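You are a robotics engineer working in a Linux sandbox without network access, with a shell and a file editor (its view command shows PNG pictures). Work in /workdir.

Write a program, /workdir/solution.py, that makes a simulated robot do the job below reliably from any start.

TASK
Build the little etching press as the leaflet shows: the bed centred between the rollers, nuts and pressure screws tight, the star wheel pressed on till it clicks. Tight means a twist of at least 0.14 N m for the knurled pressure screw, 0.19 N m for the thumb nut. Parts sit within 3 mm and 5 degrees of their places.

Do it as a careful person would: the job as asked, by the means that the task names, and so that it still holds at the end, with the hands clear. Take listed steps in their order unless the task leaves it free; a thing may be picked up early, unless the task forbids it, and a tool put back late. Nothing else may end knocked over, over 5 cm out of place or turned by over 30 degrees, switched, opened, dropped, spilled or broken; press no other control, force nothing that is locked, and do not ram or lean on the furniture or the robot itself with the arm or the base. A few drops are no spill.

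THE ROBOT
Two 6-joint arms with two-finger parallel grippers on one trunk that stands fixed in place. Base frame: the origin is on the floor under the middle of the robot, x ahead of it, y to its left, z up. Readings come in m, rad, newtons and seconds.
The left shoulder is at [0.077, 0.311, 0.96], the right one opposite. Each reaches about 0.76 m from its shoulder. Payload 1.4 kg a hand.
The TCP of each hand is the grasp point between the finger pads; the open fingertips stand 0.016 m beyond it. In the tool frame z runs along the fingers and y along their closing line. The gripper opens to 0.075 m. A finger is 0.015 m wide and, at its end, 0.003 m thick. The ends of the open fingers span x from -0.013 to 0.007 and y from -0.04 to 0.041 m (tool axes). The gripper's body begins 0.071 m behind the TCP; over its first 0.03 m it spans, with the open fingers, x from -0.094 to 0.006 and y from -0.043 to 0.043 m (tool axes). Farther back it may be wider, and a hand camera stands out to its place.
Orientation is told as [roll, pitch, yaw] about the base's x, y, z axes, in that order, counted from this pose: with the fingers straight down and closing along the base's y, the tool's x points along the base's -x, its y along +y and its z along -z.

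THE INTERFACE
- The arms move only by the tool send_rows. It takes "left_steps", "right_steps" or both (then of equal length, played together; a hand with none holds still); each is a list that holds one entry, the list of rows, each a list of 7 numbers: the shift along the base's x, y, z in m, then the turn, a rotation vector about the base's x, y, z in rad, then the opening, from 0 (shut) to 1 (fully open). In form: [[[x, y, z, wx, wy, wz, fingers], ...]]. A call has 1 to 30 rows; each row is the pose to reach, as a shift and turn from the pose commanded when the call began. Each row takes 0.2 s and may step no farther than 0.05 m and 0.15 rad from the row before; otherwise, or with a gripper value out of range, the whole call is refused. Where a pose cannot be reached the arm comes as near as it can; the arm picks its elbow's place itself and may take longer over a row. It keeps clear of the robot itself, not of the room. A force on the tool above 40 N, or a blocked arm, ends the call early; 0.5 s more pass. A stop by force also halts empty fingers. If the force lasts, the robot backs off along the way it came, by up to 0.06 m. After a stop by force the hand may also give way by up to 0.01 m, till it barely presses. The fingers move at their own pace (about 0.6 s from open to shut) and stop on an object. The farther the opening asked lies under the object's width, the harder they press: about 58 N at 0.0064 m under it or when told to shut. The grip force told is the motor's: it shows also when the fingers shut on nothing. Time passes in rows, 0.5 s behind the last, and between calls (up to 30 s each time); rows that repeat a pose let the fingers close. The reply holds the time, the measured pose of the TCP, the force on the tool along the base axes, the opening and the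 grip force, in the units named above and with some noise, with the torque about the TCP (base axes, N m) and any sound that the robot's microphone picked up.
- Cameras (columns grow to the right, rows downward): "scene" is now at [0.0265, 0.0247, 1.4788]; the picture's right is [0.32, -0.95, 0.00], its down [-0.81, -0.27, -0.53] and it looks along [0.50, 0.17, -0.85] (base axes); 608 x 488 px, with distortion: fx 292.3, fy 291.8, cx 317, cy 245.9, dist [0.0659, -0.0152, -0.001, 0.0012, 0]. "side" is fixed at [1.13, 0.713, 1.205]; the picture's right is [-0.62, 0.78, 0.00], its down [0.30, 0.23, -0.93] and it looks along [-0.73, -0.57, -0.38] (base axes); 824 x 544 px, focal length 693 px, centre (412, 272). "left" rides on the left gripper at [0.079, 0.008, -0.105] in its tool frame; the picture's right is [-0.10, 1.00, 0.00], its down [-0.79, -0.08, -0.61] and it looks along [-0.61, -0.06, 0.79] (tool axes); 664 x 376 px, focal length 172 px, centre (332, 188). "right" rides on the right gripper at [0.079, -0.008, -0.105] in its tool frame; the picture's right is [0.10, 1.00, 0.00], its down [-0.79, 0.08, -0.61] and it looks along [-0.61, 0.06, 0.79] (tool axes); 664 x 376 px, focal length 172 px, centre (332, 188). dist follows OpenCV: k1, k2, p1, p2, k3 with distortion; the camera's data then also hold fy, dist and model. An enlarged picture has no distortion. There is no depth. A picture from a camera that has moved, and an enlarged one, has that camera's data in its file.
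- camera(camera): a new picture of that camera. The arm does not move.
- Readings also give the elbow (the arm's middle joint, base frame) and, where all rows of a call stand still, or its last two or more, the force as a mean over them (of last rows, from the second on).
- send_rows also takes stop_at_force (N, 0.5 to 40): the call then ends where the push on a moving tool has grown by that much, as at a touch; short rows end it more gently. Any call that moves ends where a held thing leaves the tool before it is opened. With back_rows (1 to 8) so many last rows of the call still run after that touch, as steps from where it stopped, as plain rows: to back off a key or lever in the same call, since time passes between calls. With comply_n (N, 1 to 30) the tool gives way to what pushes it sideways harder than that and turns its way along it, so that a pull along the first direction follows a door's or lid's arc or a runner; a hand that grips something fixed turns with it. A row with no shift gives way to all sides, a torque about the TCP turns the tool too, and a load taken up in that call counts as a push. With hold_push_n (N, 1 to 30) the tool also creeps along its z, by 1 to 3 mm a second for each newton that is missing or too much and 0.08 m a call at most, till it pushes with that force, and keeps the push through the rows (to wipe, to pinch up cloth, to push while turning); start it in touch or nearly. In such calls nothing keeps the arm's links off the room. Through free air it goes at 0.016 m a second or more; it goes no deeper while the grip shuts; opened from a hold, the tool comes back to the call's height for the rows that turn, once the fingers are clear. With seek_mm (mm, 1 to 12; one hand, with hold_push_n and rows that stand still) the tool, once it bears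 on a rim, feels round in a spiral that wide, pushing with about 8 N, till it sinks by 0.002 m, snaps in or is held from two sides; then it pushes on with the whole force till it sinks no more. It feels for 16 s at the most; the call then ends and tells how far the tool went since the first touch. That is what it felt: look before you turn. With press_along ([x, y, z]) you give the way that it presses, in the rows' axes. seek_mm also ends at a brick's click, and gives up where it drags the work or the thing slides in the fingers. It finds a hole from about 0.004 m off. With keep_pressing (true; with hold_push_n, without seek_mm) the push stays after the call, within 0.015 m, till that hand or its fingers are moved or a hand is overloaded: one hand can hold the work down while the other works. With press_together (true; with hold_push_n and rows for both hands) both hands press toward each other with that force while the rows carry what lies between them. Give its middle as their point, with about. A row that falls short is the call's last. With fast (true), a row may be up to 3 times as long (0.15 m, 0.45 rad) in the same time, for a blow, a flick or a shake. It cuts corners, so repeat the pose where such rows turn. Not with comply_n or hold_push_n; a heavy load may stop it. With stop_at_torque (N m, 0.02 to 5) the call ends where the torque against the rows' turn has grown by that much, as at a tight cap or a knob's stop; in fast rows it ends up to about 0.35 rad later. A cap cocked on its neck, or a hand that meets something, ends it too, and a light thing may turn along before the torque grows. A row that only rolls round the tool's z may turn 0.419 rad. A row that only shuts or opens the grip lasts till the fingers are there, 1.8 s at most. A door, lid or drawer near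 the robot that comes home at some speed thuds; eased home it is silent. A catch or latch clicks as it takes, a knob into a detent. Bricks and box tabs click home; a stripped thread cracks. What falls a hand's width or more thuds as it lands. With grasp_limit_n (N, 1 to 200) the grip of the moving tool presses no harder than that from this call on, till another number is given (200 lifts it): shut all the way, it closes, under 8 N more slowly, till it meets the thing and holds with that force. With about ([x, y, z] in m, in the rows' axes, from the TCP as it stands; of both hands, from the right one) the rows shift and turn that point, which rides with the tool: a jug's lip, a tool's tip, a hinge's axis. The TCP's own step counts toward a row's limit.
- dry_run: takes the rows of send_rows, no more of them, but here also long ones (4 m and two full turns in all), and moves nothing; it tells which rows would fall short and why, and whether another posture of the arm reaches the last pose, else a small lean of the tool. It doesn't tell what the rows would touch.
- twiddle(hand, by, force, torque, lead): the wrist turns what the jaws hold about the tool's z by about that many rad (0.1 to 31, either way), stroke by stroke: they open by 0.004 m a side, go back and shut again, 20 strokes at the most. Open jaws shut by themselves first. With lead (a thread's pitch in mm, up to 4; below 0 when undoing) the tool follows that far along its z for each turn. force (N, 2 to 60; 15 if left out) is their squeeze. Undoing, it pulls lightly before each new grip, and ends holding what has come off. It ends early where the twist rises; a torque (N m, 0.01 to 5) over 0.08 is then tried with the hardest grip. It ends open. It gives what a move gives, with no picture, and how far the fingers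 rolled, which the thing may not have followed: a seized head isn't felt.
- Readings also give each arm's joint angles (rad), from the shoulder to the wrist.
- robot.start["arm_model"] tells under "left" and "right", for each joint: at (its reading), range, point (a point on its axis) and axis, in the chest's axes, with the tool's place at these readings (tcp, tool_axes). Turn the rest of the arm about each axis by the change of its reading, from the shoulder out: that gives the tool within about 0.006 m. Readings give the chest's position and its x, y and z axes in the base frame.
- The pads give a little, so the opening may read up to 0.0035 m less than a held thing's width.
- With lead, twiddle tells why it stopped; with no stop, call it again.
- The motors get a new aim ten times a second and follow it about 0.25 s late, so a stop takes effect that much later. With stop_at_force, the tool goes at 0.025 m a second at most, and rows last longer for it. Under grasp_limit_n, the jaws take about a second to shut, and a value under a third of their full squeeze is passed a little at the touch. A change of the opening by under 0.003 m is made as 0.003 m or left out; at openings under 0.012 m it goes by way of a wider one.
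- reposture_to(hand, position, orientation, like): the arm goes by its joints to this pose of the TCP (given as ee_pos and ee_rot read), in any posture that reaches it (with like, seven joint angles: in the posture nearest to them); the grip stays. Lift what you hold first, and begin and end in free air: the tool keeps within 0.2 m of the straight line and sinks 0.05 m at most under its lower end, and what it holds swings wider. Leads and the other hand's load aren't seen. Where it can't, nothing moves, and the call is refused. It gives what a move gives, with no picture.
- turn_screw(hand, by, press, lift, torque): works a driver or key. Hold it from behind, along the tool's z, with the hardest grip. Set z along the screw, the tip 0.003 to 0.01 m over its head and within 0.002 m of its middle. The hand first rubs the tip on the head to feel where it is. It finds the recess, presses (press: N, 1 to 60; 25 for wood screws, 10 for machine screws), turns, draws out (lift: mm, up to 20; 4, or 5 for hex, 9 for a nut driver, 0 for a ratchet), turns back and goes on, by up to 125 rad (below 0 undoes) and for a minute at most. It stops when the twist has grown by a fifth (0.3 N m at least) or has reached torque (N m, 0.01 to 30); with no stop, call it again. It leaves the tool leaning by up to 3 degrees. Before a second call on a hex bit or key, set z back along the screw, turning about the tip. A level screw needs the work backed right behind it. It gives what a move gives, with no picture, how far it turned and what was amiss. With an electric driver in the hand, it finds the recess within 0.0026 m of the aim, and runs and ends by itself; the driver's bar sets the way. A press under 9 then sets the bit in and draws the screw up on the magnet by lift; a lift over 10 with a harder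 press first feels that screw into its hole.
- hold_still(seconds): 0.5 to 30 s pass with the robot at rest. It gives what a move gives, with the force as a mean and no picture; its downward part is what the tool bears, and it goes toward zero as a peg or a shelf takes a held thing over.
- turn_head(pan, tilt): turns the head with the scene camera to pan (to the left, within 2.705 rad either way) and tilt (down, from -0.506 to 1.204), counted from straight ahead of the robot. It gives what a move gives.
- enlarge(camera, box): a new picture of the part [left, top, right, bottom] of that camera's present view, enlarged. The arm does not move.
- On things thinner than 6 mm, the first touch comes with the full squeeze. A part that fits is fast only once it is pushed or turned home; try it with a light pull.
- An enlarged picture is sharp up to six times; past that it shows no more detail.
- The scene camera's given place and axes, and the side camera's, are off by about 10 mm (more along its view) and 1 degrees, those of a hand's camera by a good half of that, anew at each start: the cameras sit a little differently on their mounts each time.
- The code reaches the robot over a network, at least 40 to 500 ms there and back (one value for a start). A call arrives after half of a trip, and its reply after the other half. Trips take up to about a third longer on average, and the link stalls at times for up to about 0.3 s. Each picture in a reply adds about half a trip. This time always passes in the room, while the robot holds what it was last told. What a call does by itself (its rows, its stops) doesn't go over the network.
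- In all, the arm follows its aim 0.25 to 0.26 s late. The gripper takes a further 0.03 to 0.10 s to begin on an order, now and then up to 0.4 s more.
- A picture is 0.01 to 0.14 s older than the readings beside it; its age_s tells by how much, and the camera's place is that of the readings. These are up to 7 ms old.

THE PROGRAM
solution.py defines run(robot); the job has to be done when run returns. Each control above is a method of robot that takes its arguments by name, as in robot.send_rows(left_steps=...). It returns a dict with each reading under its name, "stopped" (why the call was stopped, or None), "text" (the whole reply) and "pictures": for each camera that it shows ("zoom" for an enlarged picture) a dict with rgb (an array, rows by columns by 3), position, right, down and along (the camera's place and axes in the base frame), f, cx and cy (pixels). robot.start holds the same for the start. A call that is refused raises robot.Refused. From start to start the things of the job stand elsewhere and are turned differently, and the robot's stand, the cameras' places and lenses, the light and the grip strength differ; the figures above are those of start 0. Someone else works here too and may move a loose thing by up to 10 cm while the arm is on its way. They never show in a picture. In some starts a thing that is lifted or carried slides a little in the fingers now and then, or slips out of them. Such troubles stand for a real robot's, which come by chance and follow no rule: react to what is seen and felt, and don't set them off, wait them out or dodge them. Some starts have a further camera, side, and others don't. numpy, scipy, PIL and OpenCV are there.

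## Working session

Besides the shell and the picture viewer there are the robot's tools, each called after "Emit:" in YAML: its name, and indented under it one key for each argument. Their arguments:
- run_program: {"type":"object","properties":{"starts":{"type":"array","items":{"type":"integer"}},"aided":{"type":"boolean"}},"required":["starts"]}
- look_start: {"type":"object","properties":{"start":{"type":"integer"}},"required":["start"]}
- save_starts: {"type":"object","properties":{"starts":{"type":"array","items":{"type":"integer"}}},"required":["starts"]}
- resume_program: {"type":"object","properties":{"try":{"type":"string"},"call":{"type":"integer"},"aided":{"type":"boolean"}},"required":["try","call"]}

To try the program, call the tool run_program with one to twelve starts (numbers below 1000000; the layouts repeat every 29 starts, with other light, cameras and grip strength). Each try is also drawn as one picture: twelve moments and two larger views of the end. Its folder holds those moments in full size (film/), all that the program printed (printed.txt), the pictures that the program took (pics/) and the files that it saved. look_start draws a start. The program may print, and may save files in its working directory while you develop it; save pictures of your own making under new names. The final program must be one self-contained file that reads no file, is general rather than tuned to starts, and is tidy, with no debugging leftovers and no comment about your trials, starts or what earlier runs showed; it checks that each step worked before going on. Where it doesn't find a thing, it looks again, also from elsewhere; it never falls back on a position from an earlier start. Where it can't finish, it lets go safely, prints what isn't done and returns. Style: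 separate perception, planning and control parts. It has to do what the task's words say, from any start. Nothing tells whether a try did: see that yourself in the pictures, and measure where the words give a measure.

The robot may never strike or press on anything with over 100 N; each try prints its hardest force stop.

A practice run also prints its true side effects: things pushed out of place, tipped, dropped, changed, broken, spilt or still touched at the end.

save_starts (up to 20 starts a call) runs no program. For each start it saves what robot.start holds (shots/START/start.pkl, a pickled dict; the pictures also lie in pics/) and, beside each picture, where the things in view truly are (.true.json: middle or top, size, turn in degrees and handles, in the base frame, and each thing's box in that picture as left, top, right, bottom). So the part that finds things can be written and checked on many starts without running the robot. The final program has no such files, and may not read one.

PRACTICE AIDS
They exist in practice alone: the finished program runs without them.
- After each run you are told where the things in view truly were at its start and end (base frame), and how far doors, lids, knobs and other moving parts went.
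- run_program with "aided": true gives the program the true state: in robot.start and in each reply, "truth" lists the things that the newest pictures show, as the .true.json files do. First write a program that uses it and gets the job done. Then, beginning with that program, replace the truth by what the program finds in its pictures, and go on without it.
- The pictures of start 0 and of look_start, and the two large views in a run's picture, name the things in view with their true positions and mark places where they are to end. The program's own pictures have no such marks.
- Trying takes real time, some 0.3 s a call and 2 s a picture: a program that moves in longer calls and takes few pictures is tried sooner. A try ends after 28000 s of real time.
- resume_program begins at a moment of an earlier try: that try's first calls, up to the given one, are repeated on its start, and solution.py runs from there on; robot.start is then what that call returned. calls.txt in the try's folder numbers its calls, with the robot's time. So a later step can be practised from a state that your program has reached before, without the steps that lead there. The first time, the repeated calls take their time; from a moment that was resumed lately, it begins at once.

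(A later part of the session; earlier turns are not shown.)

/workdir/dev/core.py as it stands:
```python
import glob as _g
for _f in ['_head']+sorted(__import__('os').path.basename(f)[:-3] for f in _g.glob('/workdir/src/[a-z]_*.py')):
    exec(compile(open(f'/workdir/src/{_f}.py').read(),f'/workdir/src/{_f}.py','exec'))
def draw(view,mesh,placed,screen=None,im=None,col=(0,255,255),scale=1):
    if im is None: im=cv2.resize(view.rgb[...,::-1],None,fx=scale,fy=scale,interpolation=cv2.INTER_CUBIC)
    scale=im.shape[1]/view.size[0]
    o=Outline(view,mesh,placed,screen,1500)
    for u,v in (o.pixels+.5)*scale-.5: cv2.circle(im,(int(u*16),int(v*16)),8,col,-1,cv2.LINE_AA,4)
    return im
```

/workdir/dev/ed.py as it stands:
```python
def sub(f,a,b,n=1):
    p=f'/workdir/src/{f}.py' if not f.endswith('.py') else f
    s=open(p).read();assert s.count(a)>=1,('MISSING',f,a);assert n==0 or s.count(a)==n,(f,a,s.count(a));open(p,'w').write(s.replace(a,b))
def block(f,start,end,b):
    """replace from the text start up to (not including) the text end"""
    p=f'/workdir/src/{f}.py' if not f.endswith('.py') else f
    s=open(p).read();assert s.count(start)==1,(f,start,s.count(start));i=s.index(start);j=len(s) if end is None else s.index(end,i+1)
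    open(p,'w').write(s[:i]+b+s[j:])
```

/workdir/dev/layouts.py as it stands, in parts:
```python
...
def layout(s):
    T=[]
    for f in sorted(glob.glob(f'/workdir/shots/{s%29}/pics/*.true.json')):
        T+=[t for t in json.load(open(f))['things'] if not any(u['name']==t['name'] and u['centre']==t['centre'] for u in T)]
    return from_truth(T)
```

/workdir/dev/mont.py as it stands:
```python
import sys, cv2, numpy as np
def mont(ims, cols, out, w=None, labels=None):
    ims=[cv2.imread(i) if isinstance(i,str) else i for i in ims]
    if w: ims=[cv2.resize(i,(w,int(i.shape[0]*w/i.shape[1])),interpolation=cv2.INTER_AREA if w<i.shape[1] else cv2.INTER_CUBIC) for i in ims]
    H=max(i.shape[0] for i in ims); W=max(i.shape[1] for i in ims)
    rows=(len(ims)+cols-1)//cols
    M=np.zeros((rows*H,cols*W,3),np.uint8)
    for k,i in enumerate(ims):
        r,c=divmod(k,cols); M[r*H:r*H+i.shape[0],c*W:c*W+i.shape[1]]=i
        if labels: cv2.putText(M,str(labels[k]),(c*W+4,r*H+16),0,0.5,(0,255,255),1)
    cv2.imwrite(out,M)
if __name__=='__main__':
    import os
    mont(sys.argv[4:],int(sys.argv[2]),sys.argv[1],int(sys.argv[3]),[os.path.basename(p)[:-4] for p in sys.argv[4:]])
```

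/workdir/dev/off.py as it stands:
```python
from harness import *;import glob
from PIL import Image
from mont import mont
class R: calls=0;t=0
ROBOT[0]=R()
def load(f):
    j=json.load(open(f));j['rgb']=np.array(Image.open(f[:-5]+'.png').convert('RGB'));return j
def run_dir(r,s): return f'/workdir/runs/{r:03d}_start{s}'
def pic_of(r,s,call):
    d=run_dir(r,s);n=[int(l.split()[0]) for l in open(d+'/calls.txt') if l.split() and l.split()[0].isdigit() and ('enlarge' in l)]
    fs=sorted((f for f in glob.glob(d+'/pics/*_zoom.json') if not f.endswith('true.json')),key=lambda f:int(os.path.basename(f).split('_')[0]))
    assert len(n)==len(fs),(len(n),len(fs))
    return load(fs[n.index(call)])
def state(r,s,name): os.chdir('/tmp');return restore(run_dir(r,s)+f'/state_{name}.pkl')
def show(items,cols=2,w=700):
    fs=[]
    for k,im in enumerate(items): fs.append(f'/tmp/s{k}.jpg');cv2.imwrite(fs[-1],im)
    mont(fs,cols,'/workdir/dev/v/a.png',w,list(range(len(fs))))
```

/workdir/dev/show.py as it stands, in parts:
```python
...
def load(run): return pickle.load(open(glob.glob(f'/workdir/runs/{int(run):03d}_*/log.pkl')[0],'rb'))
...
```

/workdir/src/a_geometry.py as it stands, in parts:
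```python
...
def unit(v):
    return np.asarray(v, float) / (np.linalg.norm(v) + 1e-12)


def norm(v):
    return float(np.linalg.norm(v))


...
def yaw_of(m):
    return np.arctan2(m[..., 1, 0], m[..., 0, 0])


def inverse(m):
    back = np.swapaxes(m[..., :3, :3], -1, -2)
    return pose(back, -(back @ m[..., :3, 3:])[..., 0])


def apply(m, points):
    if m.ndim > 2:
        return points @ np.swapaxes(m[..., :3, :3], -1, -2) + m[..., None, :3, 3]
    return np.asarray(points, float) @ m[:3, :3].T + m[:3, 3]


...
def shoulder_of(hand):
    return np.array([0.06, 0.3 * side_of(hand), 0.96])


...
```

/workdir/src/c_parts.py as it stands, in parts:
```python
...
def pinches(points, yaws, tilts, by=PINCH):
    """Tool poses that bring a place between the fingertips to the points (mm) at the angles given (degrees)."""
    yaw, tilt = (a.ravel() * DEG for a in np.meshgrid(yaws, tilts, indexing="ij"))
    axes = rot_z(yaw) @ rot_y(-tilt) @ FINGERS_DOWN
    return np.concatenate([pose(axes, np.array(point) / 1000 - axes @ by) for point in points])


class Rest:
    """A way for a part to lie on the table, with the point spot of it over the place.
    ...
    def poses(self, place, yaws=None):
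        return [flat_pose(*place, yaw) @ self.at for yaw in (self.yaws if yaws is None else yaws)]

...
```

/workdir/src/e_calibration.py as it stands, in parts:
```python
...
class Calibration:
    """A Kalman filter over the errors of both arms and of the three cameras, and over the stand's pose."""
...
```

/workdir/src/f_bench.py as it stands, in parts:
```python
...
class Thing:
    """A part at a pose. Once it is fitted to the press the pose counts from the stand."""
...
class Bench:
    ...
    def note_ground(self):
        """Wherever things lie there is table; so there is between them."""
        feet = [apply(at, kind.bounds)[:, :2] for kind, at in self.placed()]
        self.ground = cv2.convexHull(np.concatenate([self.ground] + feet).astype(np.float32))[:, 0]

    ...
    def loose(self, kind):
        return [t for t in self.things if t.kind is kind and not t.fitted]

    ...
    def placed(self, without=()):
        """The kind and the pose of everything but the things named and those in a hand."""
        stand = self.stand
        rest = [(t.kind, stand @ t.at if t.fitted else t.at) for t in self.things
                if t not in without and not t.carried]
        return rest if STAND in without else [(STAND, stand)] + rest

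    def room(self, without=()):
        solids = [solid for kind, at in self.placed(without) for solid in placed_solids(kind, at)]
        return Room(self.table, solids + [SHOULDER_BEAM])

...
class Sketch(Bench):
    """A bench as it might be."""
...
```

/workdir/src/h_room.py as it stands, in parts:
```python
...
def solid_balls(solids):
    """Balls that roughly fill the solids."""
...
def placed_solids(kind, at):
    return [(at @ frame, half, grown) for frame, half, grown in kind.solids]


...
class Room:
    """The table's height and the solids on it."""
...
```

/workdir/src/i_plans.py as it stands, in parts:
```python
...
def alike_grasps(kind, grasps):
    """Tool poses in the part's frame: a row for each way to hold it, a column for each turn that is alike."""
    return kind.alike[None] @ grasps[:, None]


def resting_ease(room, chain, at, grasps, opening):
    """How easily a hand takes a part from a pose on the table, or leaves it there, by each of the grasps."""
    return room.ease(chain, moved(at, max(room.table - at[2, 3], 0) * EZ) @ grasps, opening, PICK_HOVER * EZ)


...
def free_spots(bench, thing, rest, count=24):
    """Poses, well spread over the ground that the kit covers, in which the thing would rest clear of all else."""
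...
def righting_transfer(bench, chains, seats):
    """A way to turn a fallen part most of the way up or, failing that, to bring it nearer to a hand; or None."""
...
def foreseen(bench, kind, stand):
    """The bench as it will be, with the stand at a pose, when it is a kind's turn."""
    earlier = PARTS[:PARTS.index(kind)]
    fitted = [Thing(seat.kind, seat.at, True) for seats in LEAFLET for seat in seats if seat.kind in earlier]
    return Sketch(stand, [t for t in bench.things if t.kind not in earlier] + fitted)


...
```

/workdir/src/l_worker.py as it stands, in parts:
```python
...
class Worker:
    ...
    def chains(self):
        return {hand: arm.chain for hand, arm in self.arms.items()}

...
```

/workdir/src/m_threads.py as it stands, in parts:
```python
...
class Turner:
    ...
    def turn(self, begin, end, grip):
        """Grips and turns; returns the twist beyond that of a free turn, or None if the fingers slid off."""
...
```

```bash
cd /workdir/dev && cat > r2.py <<'E'
from off import *
b=state(46,12,'mishap236');bench=b.bench;w=b.worker
t=bench.loose(BLOCK)[0];print(t.at.round(3),t.rest.turn/DEG,bench.table)
chain=w.chains['right'];singles,opening=FALLEN_GRASPS[BLOCK];grasps=alike_grasps(BLOCK,singles);room=bench.room([t])
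take=resting_ease(room,chain,t.at,grasps,opening)
for k in np.flatnonzero(take.max(1)>0): print(k,(0,90)[k//48],ALL_ROUND[k%48],take[k].round(2),(t.at@grasps[k,take[k].argmax()])[:3,2].round(2))
for angle in (78,64,50):
    way=BLOCK.on_table.turn-t.rest.turn;turn=t.rest.turn+unit(way)*angle*DEG
    landing=Rest(BLOCK.mesh,BLOCK.spot,turn/DEG,range(360));S=free_spots(bench,t,landing,12)
    E=np.array([resting_ease(room,chain,s,grasps,opening) for s in S])
    print(angle,len(S),[(ALL_ROUND[k%48],E[:,k].max(0).round(2).tolist()) for k in np.flatnonzero(E.max((0,2))>0) if k>=48])
t0=time.time();r=righting_transfer(bench,w.chains,LEAFLET[3]);print(r and r.__dict__,time.time()-t0)
E
python r2.py
```

```text
[[ 0.488 -0.     0.873  0.433]
 [ 0.873  0.    -0.488 -0.331]
 [ 0.     1.     0.     0.749]
 [ 0.     0.     0.     1.   ]] [90.  0.  0.] 0.7381874209918058
78 144 [(np.float64(-45.0), [1.0, 0.0]), (np.float64(-37.5), [1.0, 0.0]), (np.float64(-30.0), [1.0, 0.0]), (np.float64(-22.5), [1.0, 1.0]), (np.float64(-15.0), [1.0, 1.0]), (np.float64(-7.5), [1.0, 1.0]), (np.float64(0.0), [1.0, 1.0]), (np.float64(7.5), [1.0, 1.0]), (np.float64(15.0), [1.0, 1.0]), (np.float64(22.5), [1.0, 1.0]), (np.float64(30.0), [1.0, 1.0]), (np.float64(37.5), [1.0, 1.0]), (np.float64(45.0), [0.0, 1.0]), (np.float64(52.5), [0.0, 1.0]), (np.float64(60.0), [0.0, 1.0])]
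64 144 [(np.float64(-60.0), [1.0, 0.0]), (np.float64(-52.5), [1.0, 0.0]), (np.float64(-45.0), [1.0, 0.0]), (np.float64(-37.5), [1.0, 0.0]), (np.float64(-30.0), [1.0, 0.0]), (np.float64(-22.5), [1.0, 0.0]), (np.float64(-15.0), [1.0, 0.0]), (np.float64(-7.5), [1.0, 1.0]), (np.float64(0.0), [1.0, 1.0]), (np.float64(7.5), [1.0, 1.0]), (np.float64(15.0), [1.0, 1.0]), (np.float64(22.5), [1.0, 1.0]), (np.float64(30.0), [0.0, 1.0]), (np.float64(37.5), [0.0, 1.0]), (np.float64(45.0), [0.0, 1.0]), (np.float64(52.5), [0.0, 1.0]), (np.float64(60.0), [0.0, 1.0]), (np.float64(67.5), [0.0, 1.0]), (np.float64(75.0), [0.0, 1.0])]
50 144 [(np.float64(-75.0), [1.0, 0.0]), (np.float64(-67.5), [1.0, 0.0]), (np.float64(-60.0), [1.0, 0.0]), (np.float64(-52.5), [1.0, 0.0]), (np.float64(-45.0), [1.0, 0.0]), (np.float64(-37.5), [1.0, 0.0]), (np.float64(-30.0), [1.0, 0.0]), (np.float64(-22.5), [1.0, 0.0]), (np.float64(-15.0), [1.0, 0.0]), (np.float64(-7.5), [1.0, 0.0]), (np.float64(0.0), [1.0, 0.0]), (np.float64(7.5), [1.0, 1.0]), (np.float64(15.0), [0.0, 1.0]), (np.float64(22.5), [0.0, 1.0]), (np.float64(30.0), [0.0, 1.0]), (np.float64(37.5), [0.0, 1.0]), (np.float64(45.0), [0.0, 1.0]), (np.float64(52.5), [0.0, 1.0]), (np.float64(60.0), [0.0, 1.0]), (np.float64(67.5), [0.0, 1.0]), (np.float64(75.0), [0.0, 1.0]), (np.float64(82.5), [0.0, 1.0]), (np.float64(90.0), [0.0, 1.0])]
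None 0.016257286071777344
```

```bash
cd /workdir && for f in $(grep -l "held thing left" runs/*/log.txt); do echo == $f; grep -n "TRANSFER\|width\|held thing left\|lifted" $f | grep -B3 "held thing left" | cut -c1-130 | head -8; awk '/held thing left/{f=1} f&&/lying/{print;n++} n>1{exit}' $f | cut -c1-140; done; ls -d runs/04[0-6]* runs/03[5-9]* | wc -l
```

```text
== runs/023_start17/log.txt
50:[ 512  697.0  184] STOP stopped in row 5 (right hand): the held thing left the tool; the commanded pose is now the measured one
== runs/025_start17/log.txt
15:[ 447  606.1   63] STOP stopped in row 12 (right hand): the held thing left the tool; the commanded pose is now the measured on
18:[ 449  610.6   71] STOP stopped in row 15 (right hand): the held thing left the tool; the commanded pose is now the measured on
23:[ 453  621.2   88] STOP stopped in row 18 (right hand): the held thing left the tool; the commanded pose is now the measured on
37:[ 465  650.9  142] STOP stopped in row 18 (right hand): the held thing left the tool; the commanded pose is now the measured on
42:[ 469  660.8  163] STOP stopped in row 13 (right hand): the held thing left the tool; the commanded pose is now the measured on
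== runs/026_start17/log.txt
59:[ 473  629.0   64] STOP stopped in row 11 (right hand): the held thing left the tool; the commanded pose is now the measured on
170:[ 561  752.3  225] STOP stopped in row 10 (right hand): the held thing left the tool; the commanded pose is now the measured o
== runs/028_start17/log.txt
56:[ 503  721.0  225] STOP stopped in row 13 (right hand): the held thing left the tool; the commanded pose is now the measured on
67:[ 515  739.6  248] STOP stopped in row 12 (right hand): the held thing left the tool; the commanded pose is now the measured on
[ 614  930.2  670] lying 20 right thumb nut 0.79 e76 f671 [424.0, -349.6, 736.5] 0.0
[ 616  932.2  672] lying 21 right thumb nut 0.85 e97 f708 [423.0, -351.5, 737.3] 0.0
== runs/030_start1/log.txt
1093:[1150 1972.2 3732] TRANSFER pressure screw right 0.885  None tilt 60.000
1100:[1164 1994.1 3746] width 0.028 [-0.8, -0.8, 0.3]
1101:[1165 1996.3 3749] lifted [-0.5, 0.1, -0.1, -1.3, 2.0, 1.1] [0.3, 0.6, -2.0] [-0.01, -0.03, -0.02] [-0.3, -1.05, -3.07, 6.25,
1204:[1267 2192.8 4166] STOP stopped in row 13 (left hand): the held thing left the tool; the commanded pose is now the measured o
1268:[1332 2302.3 4327] STOP stopped in row 13 (left hand): the held thing left the tool; the commanded pose is now the measured o
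1279:[1344 2321.9 4351] STOP stopped in row 13 (left hand): the held thing left the tool; the commanded pose is now the measured o
1307:[1373 2370.4 4419] STOP stopped in row 13 (left hand): the held thing left the tool; the commanded pose is now the measured o
1318:[1384 2389.1 4445] STOP stopped in row 13 (left hand): the held thing left the tool; the commanded pose is now the measured o
[2054 3566.4 6273] lying 548 right pressure screw 0.84 e84 f393 [575.8, -312.3, 741.1] 0.0
[2056 3568.5 6274] lying 549 right pressure screw 0.81 e75 f410 [576.1, -312.1, 740.9] 0.0
== runs/039_start0/log.txt
223:[ 234  349.0  245] TRANSFER bridge left 1.043  None tilt 40.000
230:[ 246  370.8  256] width 0.021 [0.5, -0.3, 0.3]
231:[ 247  373.2  258] lifted [0.9, -2.0, -0.8, 4.8, 6.8, -2.3] [1.0, 0.4, -1.3] [-0.01, -0.01, -0.02] [1.54, -2.69, 1.33, 9.96, 0
234:[ 249  377.8  261] STOP stopped in row 16 (left hand): the held thing left the tool; the commanded pose is now the measured on
--
867:[ 849 1351.1 1457] TRANSFER thumb nut right 1.082  None tilt 30.000
874:[ 858 1366.6 1465] width 0.024 [-0.7, -0.6, 0.9]
875:[ 859 1368.9 1467] lifted [3.7, -0.4, 1.9, 3.4, 12.2, -1.2] [0.5, -0.6, -1.6] [0.01, -0.03, -0.01] [0.84, 9.21, -0.47, 4.18, 0
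[ 259  386.5  270] lying 108 scene bridge 0.89 e86 f1747 [495.0, 229.9, 739.0] 170.9
[ 260  386.5  271] lying 109 scene screw holder 0.93 e125 f1752 [608.6, -253.7, 739.8] 80.3
== runs/039_start20/log.txt
85:[  98  142.7  105] lifted [0.4, -1.7, 3.5, 8.5, -0.6, -4.1] [-0.3, -1.1, -5.2] [0.06, 0.06, -0.05] [2.31, 8.5, -0.33, 0.05, 1.0
107:[ 117  171.1  126] TRANSFER bed left 1.137  None tilt 5.000
125:[ 133  194.5  142] width 0.010 [-1.1, 0.4, 0.5]
126:[ 134  196.7  144] STOP stopped in row 8 (left hand): the held thing left the tool; the commanded pose is now the measured one
[ 145  207.9  155] lying 67 scene bed 0.87 e320 f1364 [393.5, 300.8, 740.7] -178.8
[ 146  207.9  155] lying 68 scene screw holder 0.95 e103 f1363 [458.3, -240.2, 740.6] -79.5
== runs/041_start21/log.txt
305:[ 337  476.8  400] TRANSFER bridge left 1.043  None tilt 40.000
312:[ 349  493.2  410] width 0.021 [-0.5, 0.7, -0.3]
313:[ 350  495.4  412] lifted [5.9, 0.8, 0.9, -6.8, 16.1, 3.6] [0.8, -0.4, -2.2] [0.0, -0.01, 0.02] [2.39, 5.35, 2.11, 11.0, 2.77,
316:[ 352  497.6  414] STOP stopped in row 5 (left hand): the held thing left the tool; the commanded pose is now the measured one
317:[ 353  498.4  414] MISHAP the left arm was stopped on its way: stopped in row 5 (left hand): the held thing left the tool; the
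[ 362  504.8  422] lying 119 scene bridge 0.92 e117 f1389 [523.4, 539.4, 738.5] 12.2
[ 363  504.8  423] lying 120 scene screw holder 0.95 e95 f1389 [699.3, -306.7, 738.2] 92.0
== runs/041_start5/log.txt
1722:[1151 1832.5 2274] TRANSFER pressure screw right 0.845  None tilt 60.000
1739:[1164 1853.9 2285] width 0.028 [-0.2, 0.2, -0.2]
1741:[1165 1856.1 2288] lifted [5.0, 0.1, 0.0, -2.0, 14.0, 0.0] [0.5, 0.5, -2.3] [-0.01, 0.0, -0.01] [-0.54, 2.3, 3.21, 8.54, -2.0
1997:[1312 2115.3 2749] STOP stopped in row 13 (left hand): the held thing left the tool; the commanded pose is now the measured o
2022:[1328 2136.8 2778] STOP stopped in row 13 (left hand): the held thing left the tool; the commanded pose is now the measured o
2046:[1343 2158.1 2807] STOP stopped in row 13 (left hand): the held thing left the tool; the commanded pose is now the measured o
2094:[1373 2200.9 2864] STOP stopped in row 13 (left hand): the held thing left the tool; the commanded pose is now the measured o
2118:[1388 2221.7 2887] STOP stopped in row 15 (left hand): the held thing left the tool; the commanded pose is now the measured o
== runs/041_start8/log.txt
951:[ 891 1618.5 2292] TRANSFER pressure screw right 1.074  None tilt 35.000
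958:[ 902 1638.8 2303] width 0.028 [-0.3, -0.5, 0.5]
959:[ 903 1641.1 2305] lifted [-0.1, 0.1, 0.8, -0.1, 2.0, 0.1] [-0.4, -0.3, -1.5] [0.01, 0.0, -0.02] [0.49, 3.99, -4.79, 2.76, 0.4
1152:[1093 1985.5 2872] STOP stopped in row 12 (right hand): the held thing left the tool; the commanded pose is now the measured 
1186:[1132 2043.5 2963] STOP stopped in row 12 (right hand): the held thing left the tool; the commanded pose is now the measured 
1205:[1153 2073.7 3007] STOP stopped in row 12 (right hand): the held thing left the tool; the commanded pose is now the measured 
1223:[1173 2102.9 3045] STOP stopped in row 12 (right hand): the held thing left the tool; the commanded pose is now the measured 
1258:[1211 2159.7 3134] STOP stopped in row 12 (right hand): the held thing left the tool; the commanded pose is now the measured 
== runs/044_start20/log.txt
138:[ 116  176.9  178] TRANSFER bed left 1.076  None tilt 0.000
145:[ 127  197.3  189] width 0.009 [1.0, 1.3, 0.2]
146:[ 128  199.6  191] lifted [0.5, -2.0, 0.7, 2.0, 0.0, 0.1] [1.6, 0.1, -2.4] [-0.03, -0.23, -0.04] [1.29, 7.06, -9.97, 0.98, -0.
149:[ 130  202.2  193] STOP stopped in row 7 (left hand): the held thing left the tool; the commanded pose is now the measured one
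150:[ 131  203.1  194] MISHAP the left arm was stopped on its way: stopped in row 7 (left hand): the held thing left the tool; the
[ 140  211.2  203] lying 80 scene bed r0 0.85 e284 f1363 [414.9, 296.1, 741.5] -1.0
[ 141  211.2  203] lying 81 scene screw holder r0 0.94 e101 f1363 [457.7, -239.7, 741.6] 100.6
== runs/046_start10/log.txt
123:[ 100  159.4  131] TRANSFER bed left 1.034  None tilt 5.000
131:[ 113  185.1  144] width 0.009 [-0.5, 0.4, -0.7]
132:[ 114  187.6  146] lifted [0.6, -1.5, 0.1, 5.0, 2.0, 0.1] [1.4, -0.7, -3.0] [0.0, -0.2, 0.04] [0.26, 1.5, -2.13, -4.62, -1.18,
135:[ 116  191.1  149] STOP stopped in row 9 (left hand): the held thing left the tool; the commanded pose is now the measured one
136:[ 118  193.2  150] MISHAP the left arm was stopped on its way: stopped in row 9 (left hand): the held thing left the tool; the
--
731:[ 678 1304.6 1494] TRANSFER thumb nut right 1.015  None tilt 40.000
738:[ 687 1321.5 1502] width 0.025 [-0.7, 0.9, -0.2]
[ 127  202.4  160] lying 73 scene bed r0 0.84 e328 f1443 [433.9, 200.1, 738.0] -3.4
[ 128  202.4  161] lying 74 scene screw holder r0 0.95 e110 f1448 [504.0, -322.3, 737.4] -98.5
== runs/046_start12/log.txt
203:[ 187  259.3  218] lifted [3.1, 0.5, -0.2, -0.8, 10.7, 8.2] [0.7, 0.7, -2.8] [0.0, -0.05, -0.01] [-1.14, 2.47, -0.09, 9.43, 2.
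230:[ 214  292.8  253] TRANSFER bearing block right 0.562  [0.44, -0.24] tilt 15.000
237:[ 223  307.9  261] width 0.022 [-2.0, 0.1, 0.3]
238:[ 224  310.0  262] STOP stopped in row 8 (right hand): the held thing left the tool; the commanded pose is now the measured on
[ 235  321.4  272] lying 109 scene thumb nut r0 0.38 e-7 f1538 [438.4, -332.4, 738.4] 0.0
[ 235  321.4  272] lying 110 scene bearing block r90 0.79 e84 f1538 [433.4, -330.9, 749.0] 60.8
== runs/046_start20/log.txt
646:[ 608 1027.9 1071] TRANSFER thumb nut right 1.074  None tilt 35.000
653:[ 618 1047.4 1080] width 0.024 [-1.0, -0.1, -0.4]
654:[ 619 1049.7 1082] lifted [0.2, 0.1, 0.4, -0.3, 1.1, -1.5] [0.1, 0.2, -1.5] [0.01, -0.03, 0.03] [-0.04, 2.08, -0.84, -0.34, -0
657:[ 621 1052.1 1084] STOP stopped in row 5 (right hand): the held thing left the tool; the commanded pose is now the measured on
658:[ 623 1054.0 1085] MISHAP the right arm was stopped on its way: stopped in row 5 (right hand): the held thing left the tool; t
[ 632 1062.4 1093] lying 250 scene thumb nut r0 0.90 e37 f1367 [410.9, -296.5, 740.7] 0.0
[ 633 1062.4 1094] lying 251 scene screw holder r0 0.94 e101 f1360 [457.8, -239.8, 741.5] 100.5
45
```

```bash
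cd /workdir/dev && cat r1.py; cat ../src/g_eyes.py
```

```text
from off import *
B=state(30,0,'mishap147');w=B.worker;arm=w.arms['left'];ch=arm.chain
for call in (90,91,94,103):
    l=[x for x in open(run_dir(30,0)+'/moves.txt') if x.split()[0]==str(call)][0]
    q=np.array(l.split('q')[1].split('|')[0].split(),float)/1000
    balls=hand_balls('left',.036);L=ch.links(q);T=inverse(w.bench.stand)@L[-1]
    c=apply(L[-1],balls[:,:3]);room=w.bench.room()
    g=room.gap(c[:,None],balls[:,3:]);k=np.argsort(g)[:4]
    print(call,q,(T[:3,3]*1000).round(1),T[:3,2].round(2),T[:3,0].round(2))
    for i in k: print('   ',(balls[i]*1000).round(),(g[i]*1000).round(1),(apply(T,balls[i,:3])*1000).round())
    for kk,some in LINK_BALLS: print('   link',kk,(room.gap(apply(L[kk],some[:,:3])[:,None],some[:,3:])*1000).round(1))
# ======================================================================================
# Perception: taking pictures and reading poses from them
# ======================================================================================
SURE, FINGERS_SURE, BEYOND_DOUBT = 0.58, 0.68, 0.72
STAND_NUDGES = ((0.0004, 0.0004, 0, 0.002), (0.008, 0.008, 0.001, 0.05))
GRIP_PLAY = variances([0.003, 0.0005, 0.003], [0.015, 0.08, 0.015])
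STUD_PLAY = variances([0.0004, 0.0004, 0.0001], [0.0005] * 3)
LYING_PLAY = variances([0.002] * 3, [0.01, 0.01, 0.03])
LOCAL_PLAY = variances([0.0008] * 3, [0.003] * 3)
AS_LAID_OUT, OTHERWISE = slice(1), slice(1, None)
ROLLERS = DRIVE_ROLLER, PRESSURE_ROLLER
CARRIERS = {HOLDER: (SCREW,), CRADLE: ROLLERS}


class Sighting:
    """A pose in the base frame that a picture bears out; the more edges agree, the more evidence."""

    def __init__(self, kind, rest, at, fit):
        self.kind, self.rest, self.at, self.score, self.evidence = kind, rest, at, fit.score, fit.evidence(0.45)

    def beats(self, other):
        return self.score > other.score + 0.04 and self.evidence > other.evidence + 0.15 * abs(other.evidence) + 12


def overlapping(kind, at, other, other_at):
    centres = apply(at, solid_balls(kind.solids)[:, :3])
    return Room(0, placed_solids(other, other_at)).gap(centres, 0.0) < 0


def scattered(placed, spread, count):
    """The pose, and poses about it that are evenly drawn from a covariance of twists."""
    steps = np.random.default_rng(0).standard_normal((count, 6)) @ np.linalg.cholesky(spread).T
    return [placed] + [placed @ twist_pose(step) for step in steps]


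def as_it_rests(spread, rest):
    """A covariance of twists, given in the table's axes, in those of a part."""
    carry = adjoint(pose(rest.axes.T))
    return carry @ spread @ carry.T


def nearer_and_farther(placed, middle, reach):
    """Poses along the line of sight to a point of a mesh, within reach, that look a little larger or smaller."""
    sight = apply(placed, middle)
    steps = int(reach / (0.025 * norm(sight)))
    return [moved(placed, 0.025 * k * sight) for k in range(-steps, steps + 1) if k]


class Eyes:
    """The three cameras of the robot."""

    def __init__(self, robot, calibration, bench):
        self.robot, self.calibration, self.bench = robot, calibration, bench
        self.lenses = {name: View(robot.start["pictures"][name]) for name in HANDS + ("scene",)}
        self.table_colours = {}

    def turn_head(self, pan, tilt):
        self.robot.turn_head(pan=pan, tilt=tilt)
        self.lenses["scene"] = View(self.robot.camera(camera="scene")["pictures"]["scene"])

    def shot(self, arm, points=None):
        """A picture from an arm's camera, or with None from the head's, enlarged about the points."""
        name, near = arm.hand if arm else "scene", []
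        lens = self.lenses[name]
        if arm:
            mount = self.calibration.mount(name)
            camera = arm.tool @ mount
            near.append(gripper_screen(arm.width).at(inverse(mount)))
            if arm.held:
                near.append(arm.held.kind.mesh.without_edges().at(inverse(mount) @ arm.grip))
        else:
            camera = self.calibration.camera(name, lens.told)
        low, high = np.zeros(2), lens.size
        if points is not None:
            pixels = np.clip(lens.project(apply(inverse(camera), points)), low, high)
            half = np.clip((np.ptp(pixels, axis=0) / lens.size).max() * 0.53, 1 / 12, 0.5) * lens.size
            middle = np.clip((pixels.min(0) + pixels.max(0)) / 2, half, lens.size - half)
            low, high = middle - half, middle + half
        reply = self.robot.enlarge(camera=name, box=np.r_[low, high].round(1).tolist())
        return Shot(reply["pictures"]["zoom"], name, self.calibration, near)

    def shot_of(self, arm, kind, at, spare=0.01):
        return self.shot(arm, apply(at, kind.bounds + spare * np.sign(kind.bounds - kind.middle)))

    def track(self, shot, mesh, predict, play, screen, sure=SURE):
        """Fits a mesh where the calibration expects it, and lets the calibration learn from the fit."""
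        placed, _, spread = self.calibration.foresee(predict, play)
        prior = placed, np.linalg.inv(spread)
        doubt = math.sqrt(np.trace(spread[:3, :3]))
        fit = refine(shot, mesh, placed, screen, (6, 4, 3, 2, 1.5), prior) if doubt < 0.004 else Fit(placed)
        if fit.score < sure + 0.1:
            guesses = scattered(placed, spread, 4 if doubt < 0.004 else 24)
            guesses += nearer_and_farther(placed, mesh.ends.mean((0, 1)), 2.5 * doubt)
            other = search(shot, mesh, guesses, 0.004 + 2 * doubt, screen, lambda _: prior)
            fit = max(fit, other, key=lambda f: f.score)
        if fit.score >= sure:
            self.calibration.absorb(predict, play, fit)
        return fit

    def track_stand(self, shot):
        """The stand's pose as this camera sees it from here, or None."""
        cal = self.calibration
        self.table_colours.setdefault(shot.name, ground_colour(shot.rgb.reshape(-1, 3)))
        fit = self.track(shot, self.bench.press().mesh,
                         lambda state: inverse(cal.camera(shot.name, shot.told, state)) @ cal.stand(state),
                         CAMERA_PLAY["scene" if shot.name == "scene" else "hand"],
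                         shot.screen(self.bench, STAND, cal.stand(), [STAND] + self.bench.fitted()))
        shot.camera = cal.camera(shot.name, shot.told)
        return shot.camera @ fit.placed if fit.score >= SURE else None

    def follow_stand(self, arm):
        """Like track_stand, for a stand that may have been nudged since it was last seen."""
        for nudge in STAND_NUDGES:
            self.calibration.doubt_stand(nudge)
            stand = self.track_stand(self.shot_of(arm, STAND, self.bench.stand, 0.01 + nudge[0]))
            if stand is not None:
                return stand
        return None

    def track_fingers(self, arm):
        """Learns where the hand's camera sits from how it sees the fingers."""
        cal, reach = self.calibration, arm.width / 2 + 0.022
        corners = itertools.product((-0.045, 0.02), (-reach, reach), (-0.04, 0.025))
        shot = self.shot(arm, apply(arm.tool, list(corners)))
        fit = self.track(shot, fingers_mesh(arm.width), lambda state: inverse(cal.mount(arm.hand, state)),
                         FINGER_PLAY, None, FINGERS_SURE)
        return fit.score >= FINGERS_SURE

    def lying(self, shot, kind, rest, guesses, radius, without=(), height_doubt=0.002):
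        """The best sighting of a part that rests in a given way, about radius from one of the guesses."""
        back, height = inverse(shot.camera), guesses[0][2, 3]
        belief = np.linalg.inv(as_it_rests(variances([0.03, 0.03, height_doubt], [0.015, 0.015, 0.3]), rest))

        def level(placed):
            place = shot.cast(shot.project(placed[:3, 3]), height)
            return back @ rest.levelled(pose((shot.camera @ placed)[:3, :3], place)), belief

        screen = shot.screen(self.bench, kind, guesses[0], without)
        fit = search(shot, kind.mesh, [back @ g for g in guesses], radius, screen, level)
        return Sighting(kind, rest, rest.levelled(shot.camera @ fit.placed), fit)

    def around(self, shot, kind, rest, pixel, table, radius, without=(), height_doubt=0.002):
        """The best sighting, at any yaw, of a part whose patch is about a pixel."""
        x, y, _ = shot.cast(pixel, table + rest.height)
        return self.lying(shot, kind, rest, rest.poses((x, y, table)), radius, without, height_doubt)

    def reconsider(self, shot, sighting, spot, radius, without=()):
        """The sighting or, if that is doubtful, a clearly better one of the part as it lies in any way at a spot."""
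        kind = sighting.kind
        if sighting.score > BEYOND_DOUBT or spot[2] > self.bench.table + 0.07:
            return sighting
        others = [self.around(shot, kind, rest, shot.pixels(spot), self.bench.table, radius, without, 0.003)
                  for rest in kind.rests]
        return max((s for s in others if s.beats(sighting)), key=lambda s: s.evidence, default=sighting)

    def relocate(self, arm, thing, radius=0.015):
        """Looks for a loose part about where it is believed to be; tells whether it is there."""
        kind, rest, shot = thing.kind, thing.rest, self.shot_of(arm, thing.kind, thing.at, radius)
        guesses = [turned_about(rest.levelled(thing.at), thing.at[:3, 3], yaw * DEG * EZ) for yaw in (0, -5, 5)]
        sighting = self.lying(shot, kind, rest, guesses[:len(rest.yaws)], radius, [thing], 0.003)
        sighting = self.reconsider(shot, sighting, apply(thing.at, kind.spot), radius, [thing])
        found = sighting.score >= SURE and not self.crowded(sighting, [thing, STAND] + self.bench.fitted())
        if found:
            thing.at, thing.rest = sighting.at, sighting.rest
        return found

    def crowded(self, sighting, without=()):
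        """Whether a sighting is where another thing is known to be."""
        return any(kind not in CARRIERS and overlapping(sighting.kind, sighting.at, kind, at)
                   for kind, at in self.bench.placed(without))

    def confirm(self, arm, thing):
        """Measures anew a loose part that this camera has just seen; tells whether it still is there."""
        kind, shot = thing.kind, self.shot_of(arm, thing.kind, thing.at)
        at = self.closely(shot, kind.mesh, thing.at, as_it_rests(LYING_PLAY, thing.rest),
                          shot.screen(self.bench, kind, thing.at, [thing]), 0.004)
        if at is None or apart(at, thing.at)[0] > 0.006:
            return self.relocate(arm, thing)
        thing.at = thing.rest.levelled(at)
        return True

    def closely(self, shot, mesh, at, spread, screen, radius):
        """The pose of a mesh that is known to within a covariance, or to within radius if that fails."""
        placed = inverse(shot.camera) @ at
        fit = refine(shot, mesh, placed, screen, (8, 6, 4, 3, 2, 1.5, 1.5), (placed, np.linalg.inv(spread)))
        for good, width, count in ((SURE + 0.12, 1, 12), (SURE + 0.02, 3, 80)):
            if fit.score < good:
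                prior = placed, np.linalg.inv(4 * width * spread)
                other = search(shot, mesh, scattered(placed, width * spread, count), radius, screen, lambda _: prior, 2 + width)
                fit = other if other.score > fit.score + 0.03 and other.evidence() > 1.1 * fit.evidence() else fit
        return shot.camera @ fit.placed if fit.score >= SURE - 0.08 else None

    def coloured(self, shot, kind, at):
        """Whether the picture has a kind's colour where the bulk of such a part would be."""
        frame, half, grown = kind.solids[0]
        grid = np.array(list(itertools.product(np.linspace(-0.6, 0.6, 5), repeat=3))) * (half + [grown, grown, 0])
        u, v = np.clip(shot.pixels(apply(at @ frame, grid)), 0, shot.size - 1).astype(int).T
        share = colour_masks(shot.rgb, self.table_colours[shot.name])[kind.patch[0]][v, u].mean()
        log('colour', kind.name, float(share), np.median(shot.rgb[v, u], 0), self.table_colours[shot.name])
        return share > 0.3

    def in_hand(self, arm, shot):
        """Measures anew how the held part sits in the hand; tells whether it was seen there."""
        kind, tool = arm.held.kind, shot.camera @ inverse(self.calibration.mount(arm.hand))
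        grip = kind.squared(arm.grip)
        carry = adjoint(inverse(grip) @ shift(*PINCH))
        spread = carry @ GRIP_PLAY @ carry.T + variances(np.zeros(5), [0.05 * (kind is WHEEL)])
        meshes = shot.near[:1] + self.bench.screen(shot.camera, apply(tool @ grip, kind.middle), kind.radius)
        at = self.closely(shot, kind.mesh, tool @ grip, spread, join(*meshes), 0.012)
        if at is not None:
            arm.grip = kind.nearest(inverse(tool) @ at, arm.grip)
        return at is not None

    def stand_nearby(self, shot, at, without=()):
        """The stand's pose from a close picture of a piece of it and a pose that is nearly right, or None."""
        focus = apply(shot.camera, 0.15 * unit(shot.rays(shot.size / 2)))
        carry = adjoint(inverse(at) @ pose(position=focus))
        screen = shot.screen(self.bench, STAND, at, [STAND] + self.bench.fitted())
        return self.closely(shot, self.bench.press(without).mesh, at, carry @ LOCAL_PLAY @ carry.T, screen, 0.004)

    def studs(self, shot, at):
        """The stand's pose freed of the little play that the bridges have on the studs."""
        placed = inverse(shot.camera) @ at
        fit = refine(shot, STAND.mesh, placed, shot.screen(self.bench, STAND, at, [STAND]), (4, 3, 2, 1.5),
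                     (placed, np.linalg.inv(STUD_PLAY)))
        log('studs', fit.score, fit.count, (pose_twist(inverse(placed) @ fit.placed) * 1000).round(2))
        return shot.camera @ fit.placed if fit.score >= SURE else at

    def candidates(self, shot, kinds, rests, without=(), height_doubt=0.002):
        """For each patch of a fitting colour and size, the sightings of the kinds in a slice of their rests."""
        patches, found = shot.patches(self.bench.table), []
        for kind in kinds:
            colour, least, most = kind.patch
            for (pixel, area), rest in itertools.product(patches.get(colour, ()), kind.rests[rests]):
                if least < area * 1e6 < most:
                    found.append(self.around(shot, kind, rest, pixel, self.bench.table, 0.008 + 0.35 * kind.radius,
                                             without, height_doubt))
        return [s for s in found if s.score > SURE - 0.1]

    def overview(self):
        """Three pictures from the head that cover what the arms reach."""
        return [self.shot(None, [(x, y + side, self.bench.table) for x in (0.22, 0.85) for side in (-0.24, 0.24)])
                for y in (0.07, -0.33, 0.47)]

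    def find_stand(self):
        """Looks from the head for the bare stand, by its colour; tells whether it was found."""
        for shot in self.overview():
            found = self.candidates(shot, [STAND], AS_LAID_OUT, [STAND], 0.03)
            for sighting in sorted(found, key=lambda s: -s.evidence)[:1]:
                self.calibration.doubt_stand([0.02, 0.02, 0.03, 0.05], sighting.at)
                if self.track_stand(self.shot_of(None, STAND, sighting.at, 0.02)) is not None:
                    return True
        return False

    def find_stand_again(self):
        """Looks from the head for the stand all about its last place; tells whether it was found."""
        bench = self.bench
        guesses = [bench.stand @ pose(rot_z(yaw * DEG)) for yaw in range(-36, 37, 6)]
        sighting = self.lying(self.shot_of(None, STAND, bench.stand, 0.1), bench.press(), STAND.rests[0], guesses, 0.11,
                              [STAND] + bench.fitted())
        if sighting.score > SURE - 0.1:
            self.calibration.doubt_stand([0.005, 0.005, 0, 0.02], sighting.at)
        return self.track_stand(self.shot_of(None, STAND, bench.stand, 0.02)) is not None

    def drop_moved(self, shots):
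        """Takes off the bench the loose parts that the pictures show to be gone from their places."""
        for thing in [t for kind in PARTS for t in self.bench.loose(kind) if not t.carried]:
            middle = apply(thing.at, thing.kind.middle)
            shot = min(shots, key=lambda s: np.abs(s.pixels(middle) / s.size - 0.5).max())
            placed, mesh = inverse(shot.camera) @ thing.at, thing.kind.mesh
            screen = shot.screen(self.bench, thing.kind, thing.at, [thing])
            in_sight = len(Outline(shot, mesh, placed, screen)) > 0.6 * len(Outline(shot, mesh, placed))
            if in_sight and self.lying(shot, thing.kind, thing.rest, [thing.at], 0.008, [thing]).score < SURE \
                    and not self.relocate(None, thing):
                self.bench.things.remove(thing)

    def add_missing(self, arm, shots):
        """Puts on the bench those parts in the pictures that it lacks, each after a closer look."""
        bench = self.bench
        for rests in (AS_LAID_OUT, OTHERWISE):
            found = [s for shot in shots for s in self.candidates(shot, bench.lacking(), rests)] if bench.lacking() else []
            looked = []
            for sighting in sorted(found, key=lambda s: -s.evidence):
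                kind, spot = sighting.kind, apply(sighting.at, sighting.kind.spot)
                if kind not in bench.lacking() or self.crowded(sighting) \
                        or any(patch == kind.patch and norm(spot - other) < 0.008 for patch, other in looked):
                    continue
                looked.append((kind.patch, spot))
                best = self.identify(self.shot_of(arm, kind, sighting.at), kind.patch, spot)
                if best.score >= SURE and best.kind in bench.lacking() and not self.crowded(best):
                    bench.things.append(Thing(best.kind, best.at, rest=best.rest))
                    log('ADDED', best.kind.name, best.at[:3, 3] * 1000, best.rest.turn / DEG, best.score)

    def identify(self, shot, patch, spot):
        """The best sighting at a spot of any of the parts that show such a patch."""
        kinds = [kind for kind in PARTS if kind.patch == patch]
        rivals = [self.around(shot, kind, kind.rests[0], shot.pixels(spot), self.bench.table, 0.012) for kind in kinds]
        if max(rival.score for rival in rivals) < BEYOND_DOUBT:
            rivals = [self.reconsider(shot, rival, spot, 0.012) for rival in rivals]
        best = max(rivals, key=lambda s: s.evidence)
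        return self.which_roller(shot, best) if best.kind in ROLLERS else best

    def which_roller(self, shot, sighting, without=()):
        """The rollers differ only in one end of the shaft, so each is tried either way round at the same place."""
        way = sighting.kind.rests.index(sighting.rest)
        rivals = [self.lying(shot, kind, kind.rests[way], [sighting.at @ turn], 0.004, without)
                  for kind in ROLLERS for turn in turns(2)]
        log('which', [round(s.evidence) for s in rivals])
        return max(rivals, key=lambda s: s.evidence)

    def in_seat(self, arm, seat):
        """How far from a seat, along the way there, a part is seen to be in it; or None."""
        kind, stand = seat.kind, self.follow_stand(arm)
        if stand is None:
            return None
        at = stand @ moved(seat.at, 0.003 * seat.out)
        shot = self.shot_of(arm, kind, at)
        placed, spread = inverse(shot.camera) @ at, variances([0.002 + 0.01 * (kind is BED), 0.002, 0.004], [0.02] * 3)
        fit = search(shot, kind.mesh, scattered(placed, spread, 12), 0.01, shot.screen(self.bench, kind, at, ()),
                     lambda _: (placed, np.linalg.inv(spread)))
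        seen = shot.camera @ fit.placed
        log('in seat', kind.name, shot.name, fit.score, fit.count, (pose_twist(inverse(at) @ seen) * 1000).round(1))
        if fit.score < SURE or fit.evidence(0.45) < 12 or not (kind in ROLLERS or self.coloured(shot, kind, seen)):
            return None
        return (inverse(stand) @ seen - seat.at)[:3, 3] @ seat.out

    def add_carriers(self):
        """Puts the holder under the screws and the cradle under the rollers, where each pair is laid out."""
        for carrier, kinds in CARRIERS.items():
            pair = [t.at[:3, 3] for kind in kinds for t in self.bench.loose(kind)]
            if len(pair) == 2 and norm(pair[0] - pair[1]) < 0.09:
                self.bench.things = [t for t in self.bench.things if t.kind is not carrier]
                (x, y, _), (dx, dy, _) = (pair[0] + pair[1]) / 2, pair[0] - pair[1]
                at = flat_pose(x, y, self.bench.table, math.atan2(dy, dx))
                guesses = [at @ pose(rot_z(yaw * DEG)) for yaw in (0, -7, 7)]
                sighting = self.lying(self.shot_of(None, carrier, at), carrier, carrier.rests[0], guesses, 0.01)
                self.bench.things.append(Thing(carrier, sighting.at if sighting.score > SURE - 0.1 else at))
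```

```bash
cd /workdir/dev && cat p4.py | head -30; cat > /tmp/e.py <<'E'
import sys;sys.path.insert(0,'/workdir/dev')
from ed import *
block('c_parts','FALLEN_GRASPS = {','    NUT: (pinches([(0, 0, 9)]','''BY_TOP_AND_BOTTOM = UPRIGHT @ pinches([(0, 0, 0)], (0, 180), ALL_ROUND)
FALLEN_GRASPS = {
    BLOCK: (np.concatenate([pinches([(0, 0, 14)], (0, 90), ALL_ROUND), mm(0, 0, 14) @ BY_TOP_AND_BOTTOM]), 0.044),
    BRIDGE: (np.concatenate([pinches([(-22, 0, 4)], (0,), ALL_ROUND), mm(-22, 0, 6) @ BY_TOP_AND_BOTTOM]), 0.036),
''')
E
python /tmp/e.py; cat > r3.py <<'E'
"""offline: planner coverage for dropped parts"""
from core import *;import core,sys,time,pickle
from layouts import layout
core.log=lambda *a:None
cal=Calibration(pickle.load(open('/workdir/shots/0/start.pkl','rb')));chains={h:cal.chain(h) for h in HANDS}
def case(kind,seed):
    rng=np.random.default_rng(seed);L=layout(seed%29);S=[m for k,m in L if k is STAND][0]
    full=Sketch(S,[Thing(k,m) for k,m in L if k is not STAND]);full.note_ground()
    b=foreseen(full,kind,S);b.ground=full.ground
    if kind is BED: b.things=[t for t in full.things if t.kind is not DRIVE_ROLLER]+[Thing(DRIVE_ROLLER,LEAFLET[0][0].at,True)]
    if kind is PRESSURE_ROLLER: b.things=[t for t in b.things if t.kind is not BED]+[Thing(BED,BED_SEAT.at,True)]
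    seats=[s for g in LEAFLET for s in g if s.kind is kind];loose=b.loose(kind)
    if not loose: return None
    t=loose[rng.integers(len(loose))];seat=seats[rng.integers(len(seats))]
    for o in loose:
        if o is not t: b.things.remove(o)
    rests=[r for r in kind.rests if not r.lift];t.rest=rests[rng.integers(len(rests))];p0=t.at[:3,3];balls=solid_balls(kind.solids)
    for _ in range(200):
        p=p0+(apply(S,seat.at[:3,3])-p0)*max(0,rng.uniform(-.4,.6))+rng.normal(0,.05,3)
        t.at=t.rest.poses((p[0],p[1],.74),[rng.uniform(0,6.28) if kind is not BED else yaw_of(t.at)+rng.normal(0,.2)])[0]
        if b.room([t]).gap(apply(t.at,balls[:,:3]),balls[:,3])>0: break
    else: return None
    return b,t,[seat]
def solve(b,t,seats):
    steps=[]
    for _ in range(7):
        for plan in PLANS:
            tr=plan(b,chains,seats)
            if tr: break
        else: return False,steps
        steps.append(plan.__name__[:5])
        if tr.seat: return True,steps
        th=tr.thing;k=th.kind
        th.rest=min(k.rests,key=lambda r:abs(r.axes[2,2]-tr.spot[2,2])+r.lift+1e-3*norm(r.turn-th.rest.turn))
        yaw=yaw_of(tr.spot[:3,:3]@th.rest.axes.T);x,y,_=apply(tr.spot,k.spot);th.at=th.rest.poses((x,y,.74),[yaw])[0]
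    return False,steps
PLANS=[direct_transfer,relay_transfer,staging_transfer,righting_transfer]+([clearing_transfer] if hasattr(core,'clearing_transfer') else [])
if __name__=='__main__':
  for name in sys.argv[2:]:
    kind=getattr(core,name);ok=n=0;t0=time.time()
    for seed in range(int(sys.argv[1])):
        c=case(kind,seed)
        if not c: continue
        b,t,seats=c;p=apply(t.at,kind.middle);turn=t.rest.turn/DEG;balls=solid_balls(kind.solids)
        near=min(((Room(0,placed_solids(k,m)).gap(apply(t.at,balls[:,:3]),balls[:,3]),k.name) for k,m in b.placed([t])))
        r=min(norm((p-shoulder_of(h))[:2]) for h in HANDS);ps=apply(inverse(b.stand),p)
        good,steps=solve(b,t,seats);ok+=good;n+=1
        if not good: print(' ',name,seed,turn.round(),'r %.2f'%r,'rel',ps[:2].round(2),'gap %.0f'%(near[0]*1000),near[1]*(near[0]<.03),steps,flush=True)
    print(name,ok,'/',n,'%.0f s'%(time.time()-t0),flush=True)
E
(timeout 560 python r3.py 40 BLOCK BRIDGE WHEEL DRIVE_ROLLER > /tmp/a.txt 2>&1 &  timeout 560 python r3.py 40 NUT SCREW BED PRESSURE_ROLLER > /tmp/b.txt 2>&1; wait); cat /tmp/a.txt /tmp/b.txt
```

```text
from layouts import *;import time,sys
class Cal0:
    def stand(s): return s.S
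def bench_of(s):
    c=Cal0();b=Bench(c)
    for k,m in layout(s):
        if k is STAND: c.S=m
        else: b.things.append(Thing(k,m))
    b.note_ground();return b
CH={h:Chain(h) for h in HANDS}
if __name__=='__main__':
  for s in map(int,sys.argv[1:]):
    b=bench_of(s);line=[]
    for g in LEAFLET:
        seats=list(g);k=g[0].kind
        while seats and b.loose(k):
            t=direct_transfer(b,CH,seats)
            if not t:
                t0=time.time();t=staging_transfer(b,CH,seats)
                if t:
                    line.append(f'{k.name[-6:]} {t.hand[0]}{"*"*t.makeshift} {t.worth:.2f} ({t.spot[0,3]:.2f},{t.spot[1,3]:.2f}) {time.time()-t0:.0f}s');t.thing.at=t.spot;t=direct_transfer(b,CH,seats)
            if t: th,seat=t.thing,t.seat
            else: th,seat=b.loose(k)[0],seats[0];line.append('FAIL '+k.name)
            th.at,th.fitted=seat.at,True;seats.remove(seat)
    print(s,' | '.join(line),flush=True)
Traceback (most recent call last):
  File "/workdir/dev/r3.py", line 48, in <module>
    if not good: print(' ',name,seed,turn.round(),'r %.2f'%r,'rel',ps[:2].round(2),'gap %.0f'%(near[0]*1000),near[1]*(near[0]<.03),steps,flush=True)
                                                                                                             ~~~~~~~^^~~~~~~~~~~~~
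TypeError: can't multiply sequence by non-int of type 'numpy.bool'
Traceback (most recent call last):
  File "/workdir/dev/r3.py", line 48, in <module>
    if not good: print(' ',name,seed,turn.round(),'r %.2f'%r,'rel',ps[:2].round(2),'gap %.0f'%(near[0]*1000),near[1]*(near[0]<.03),steps,flush=True)
                                                                                                             ~~~~~~~^^~~~~~~~~~~~~
TypeError: can't multiply sequence by non-int of type 'numpy.bool'
```

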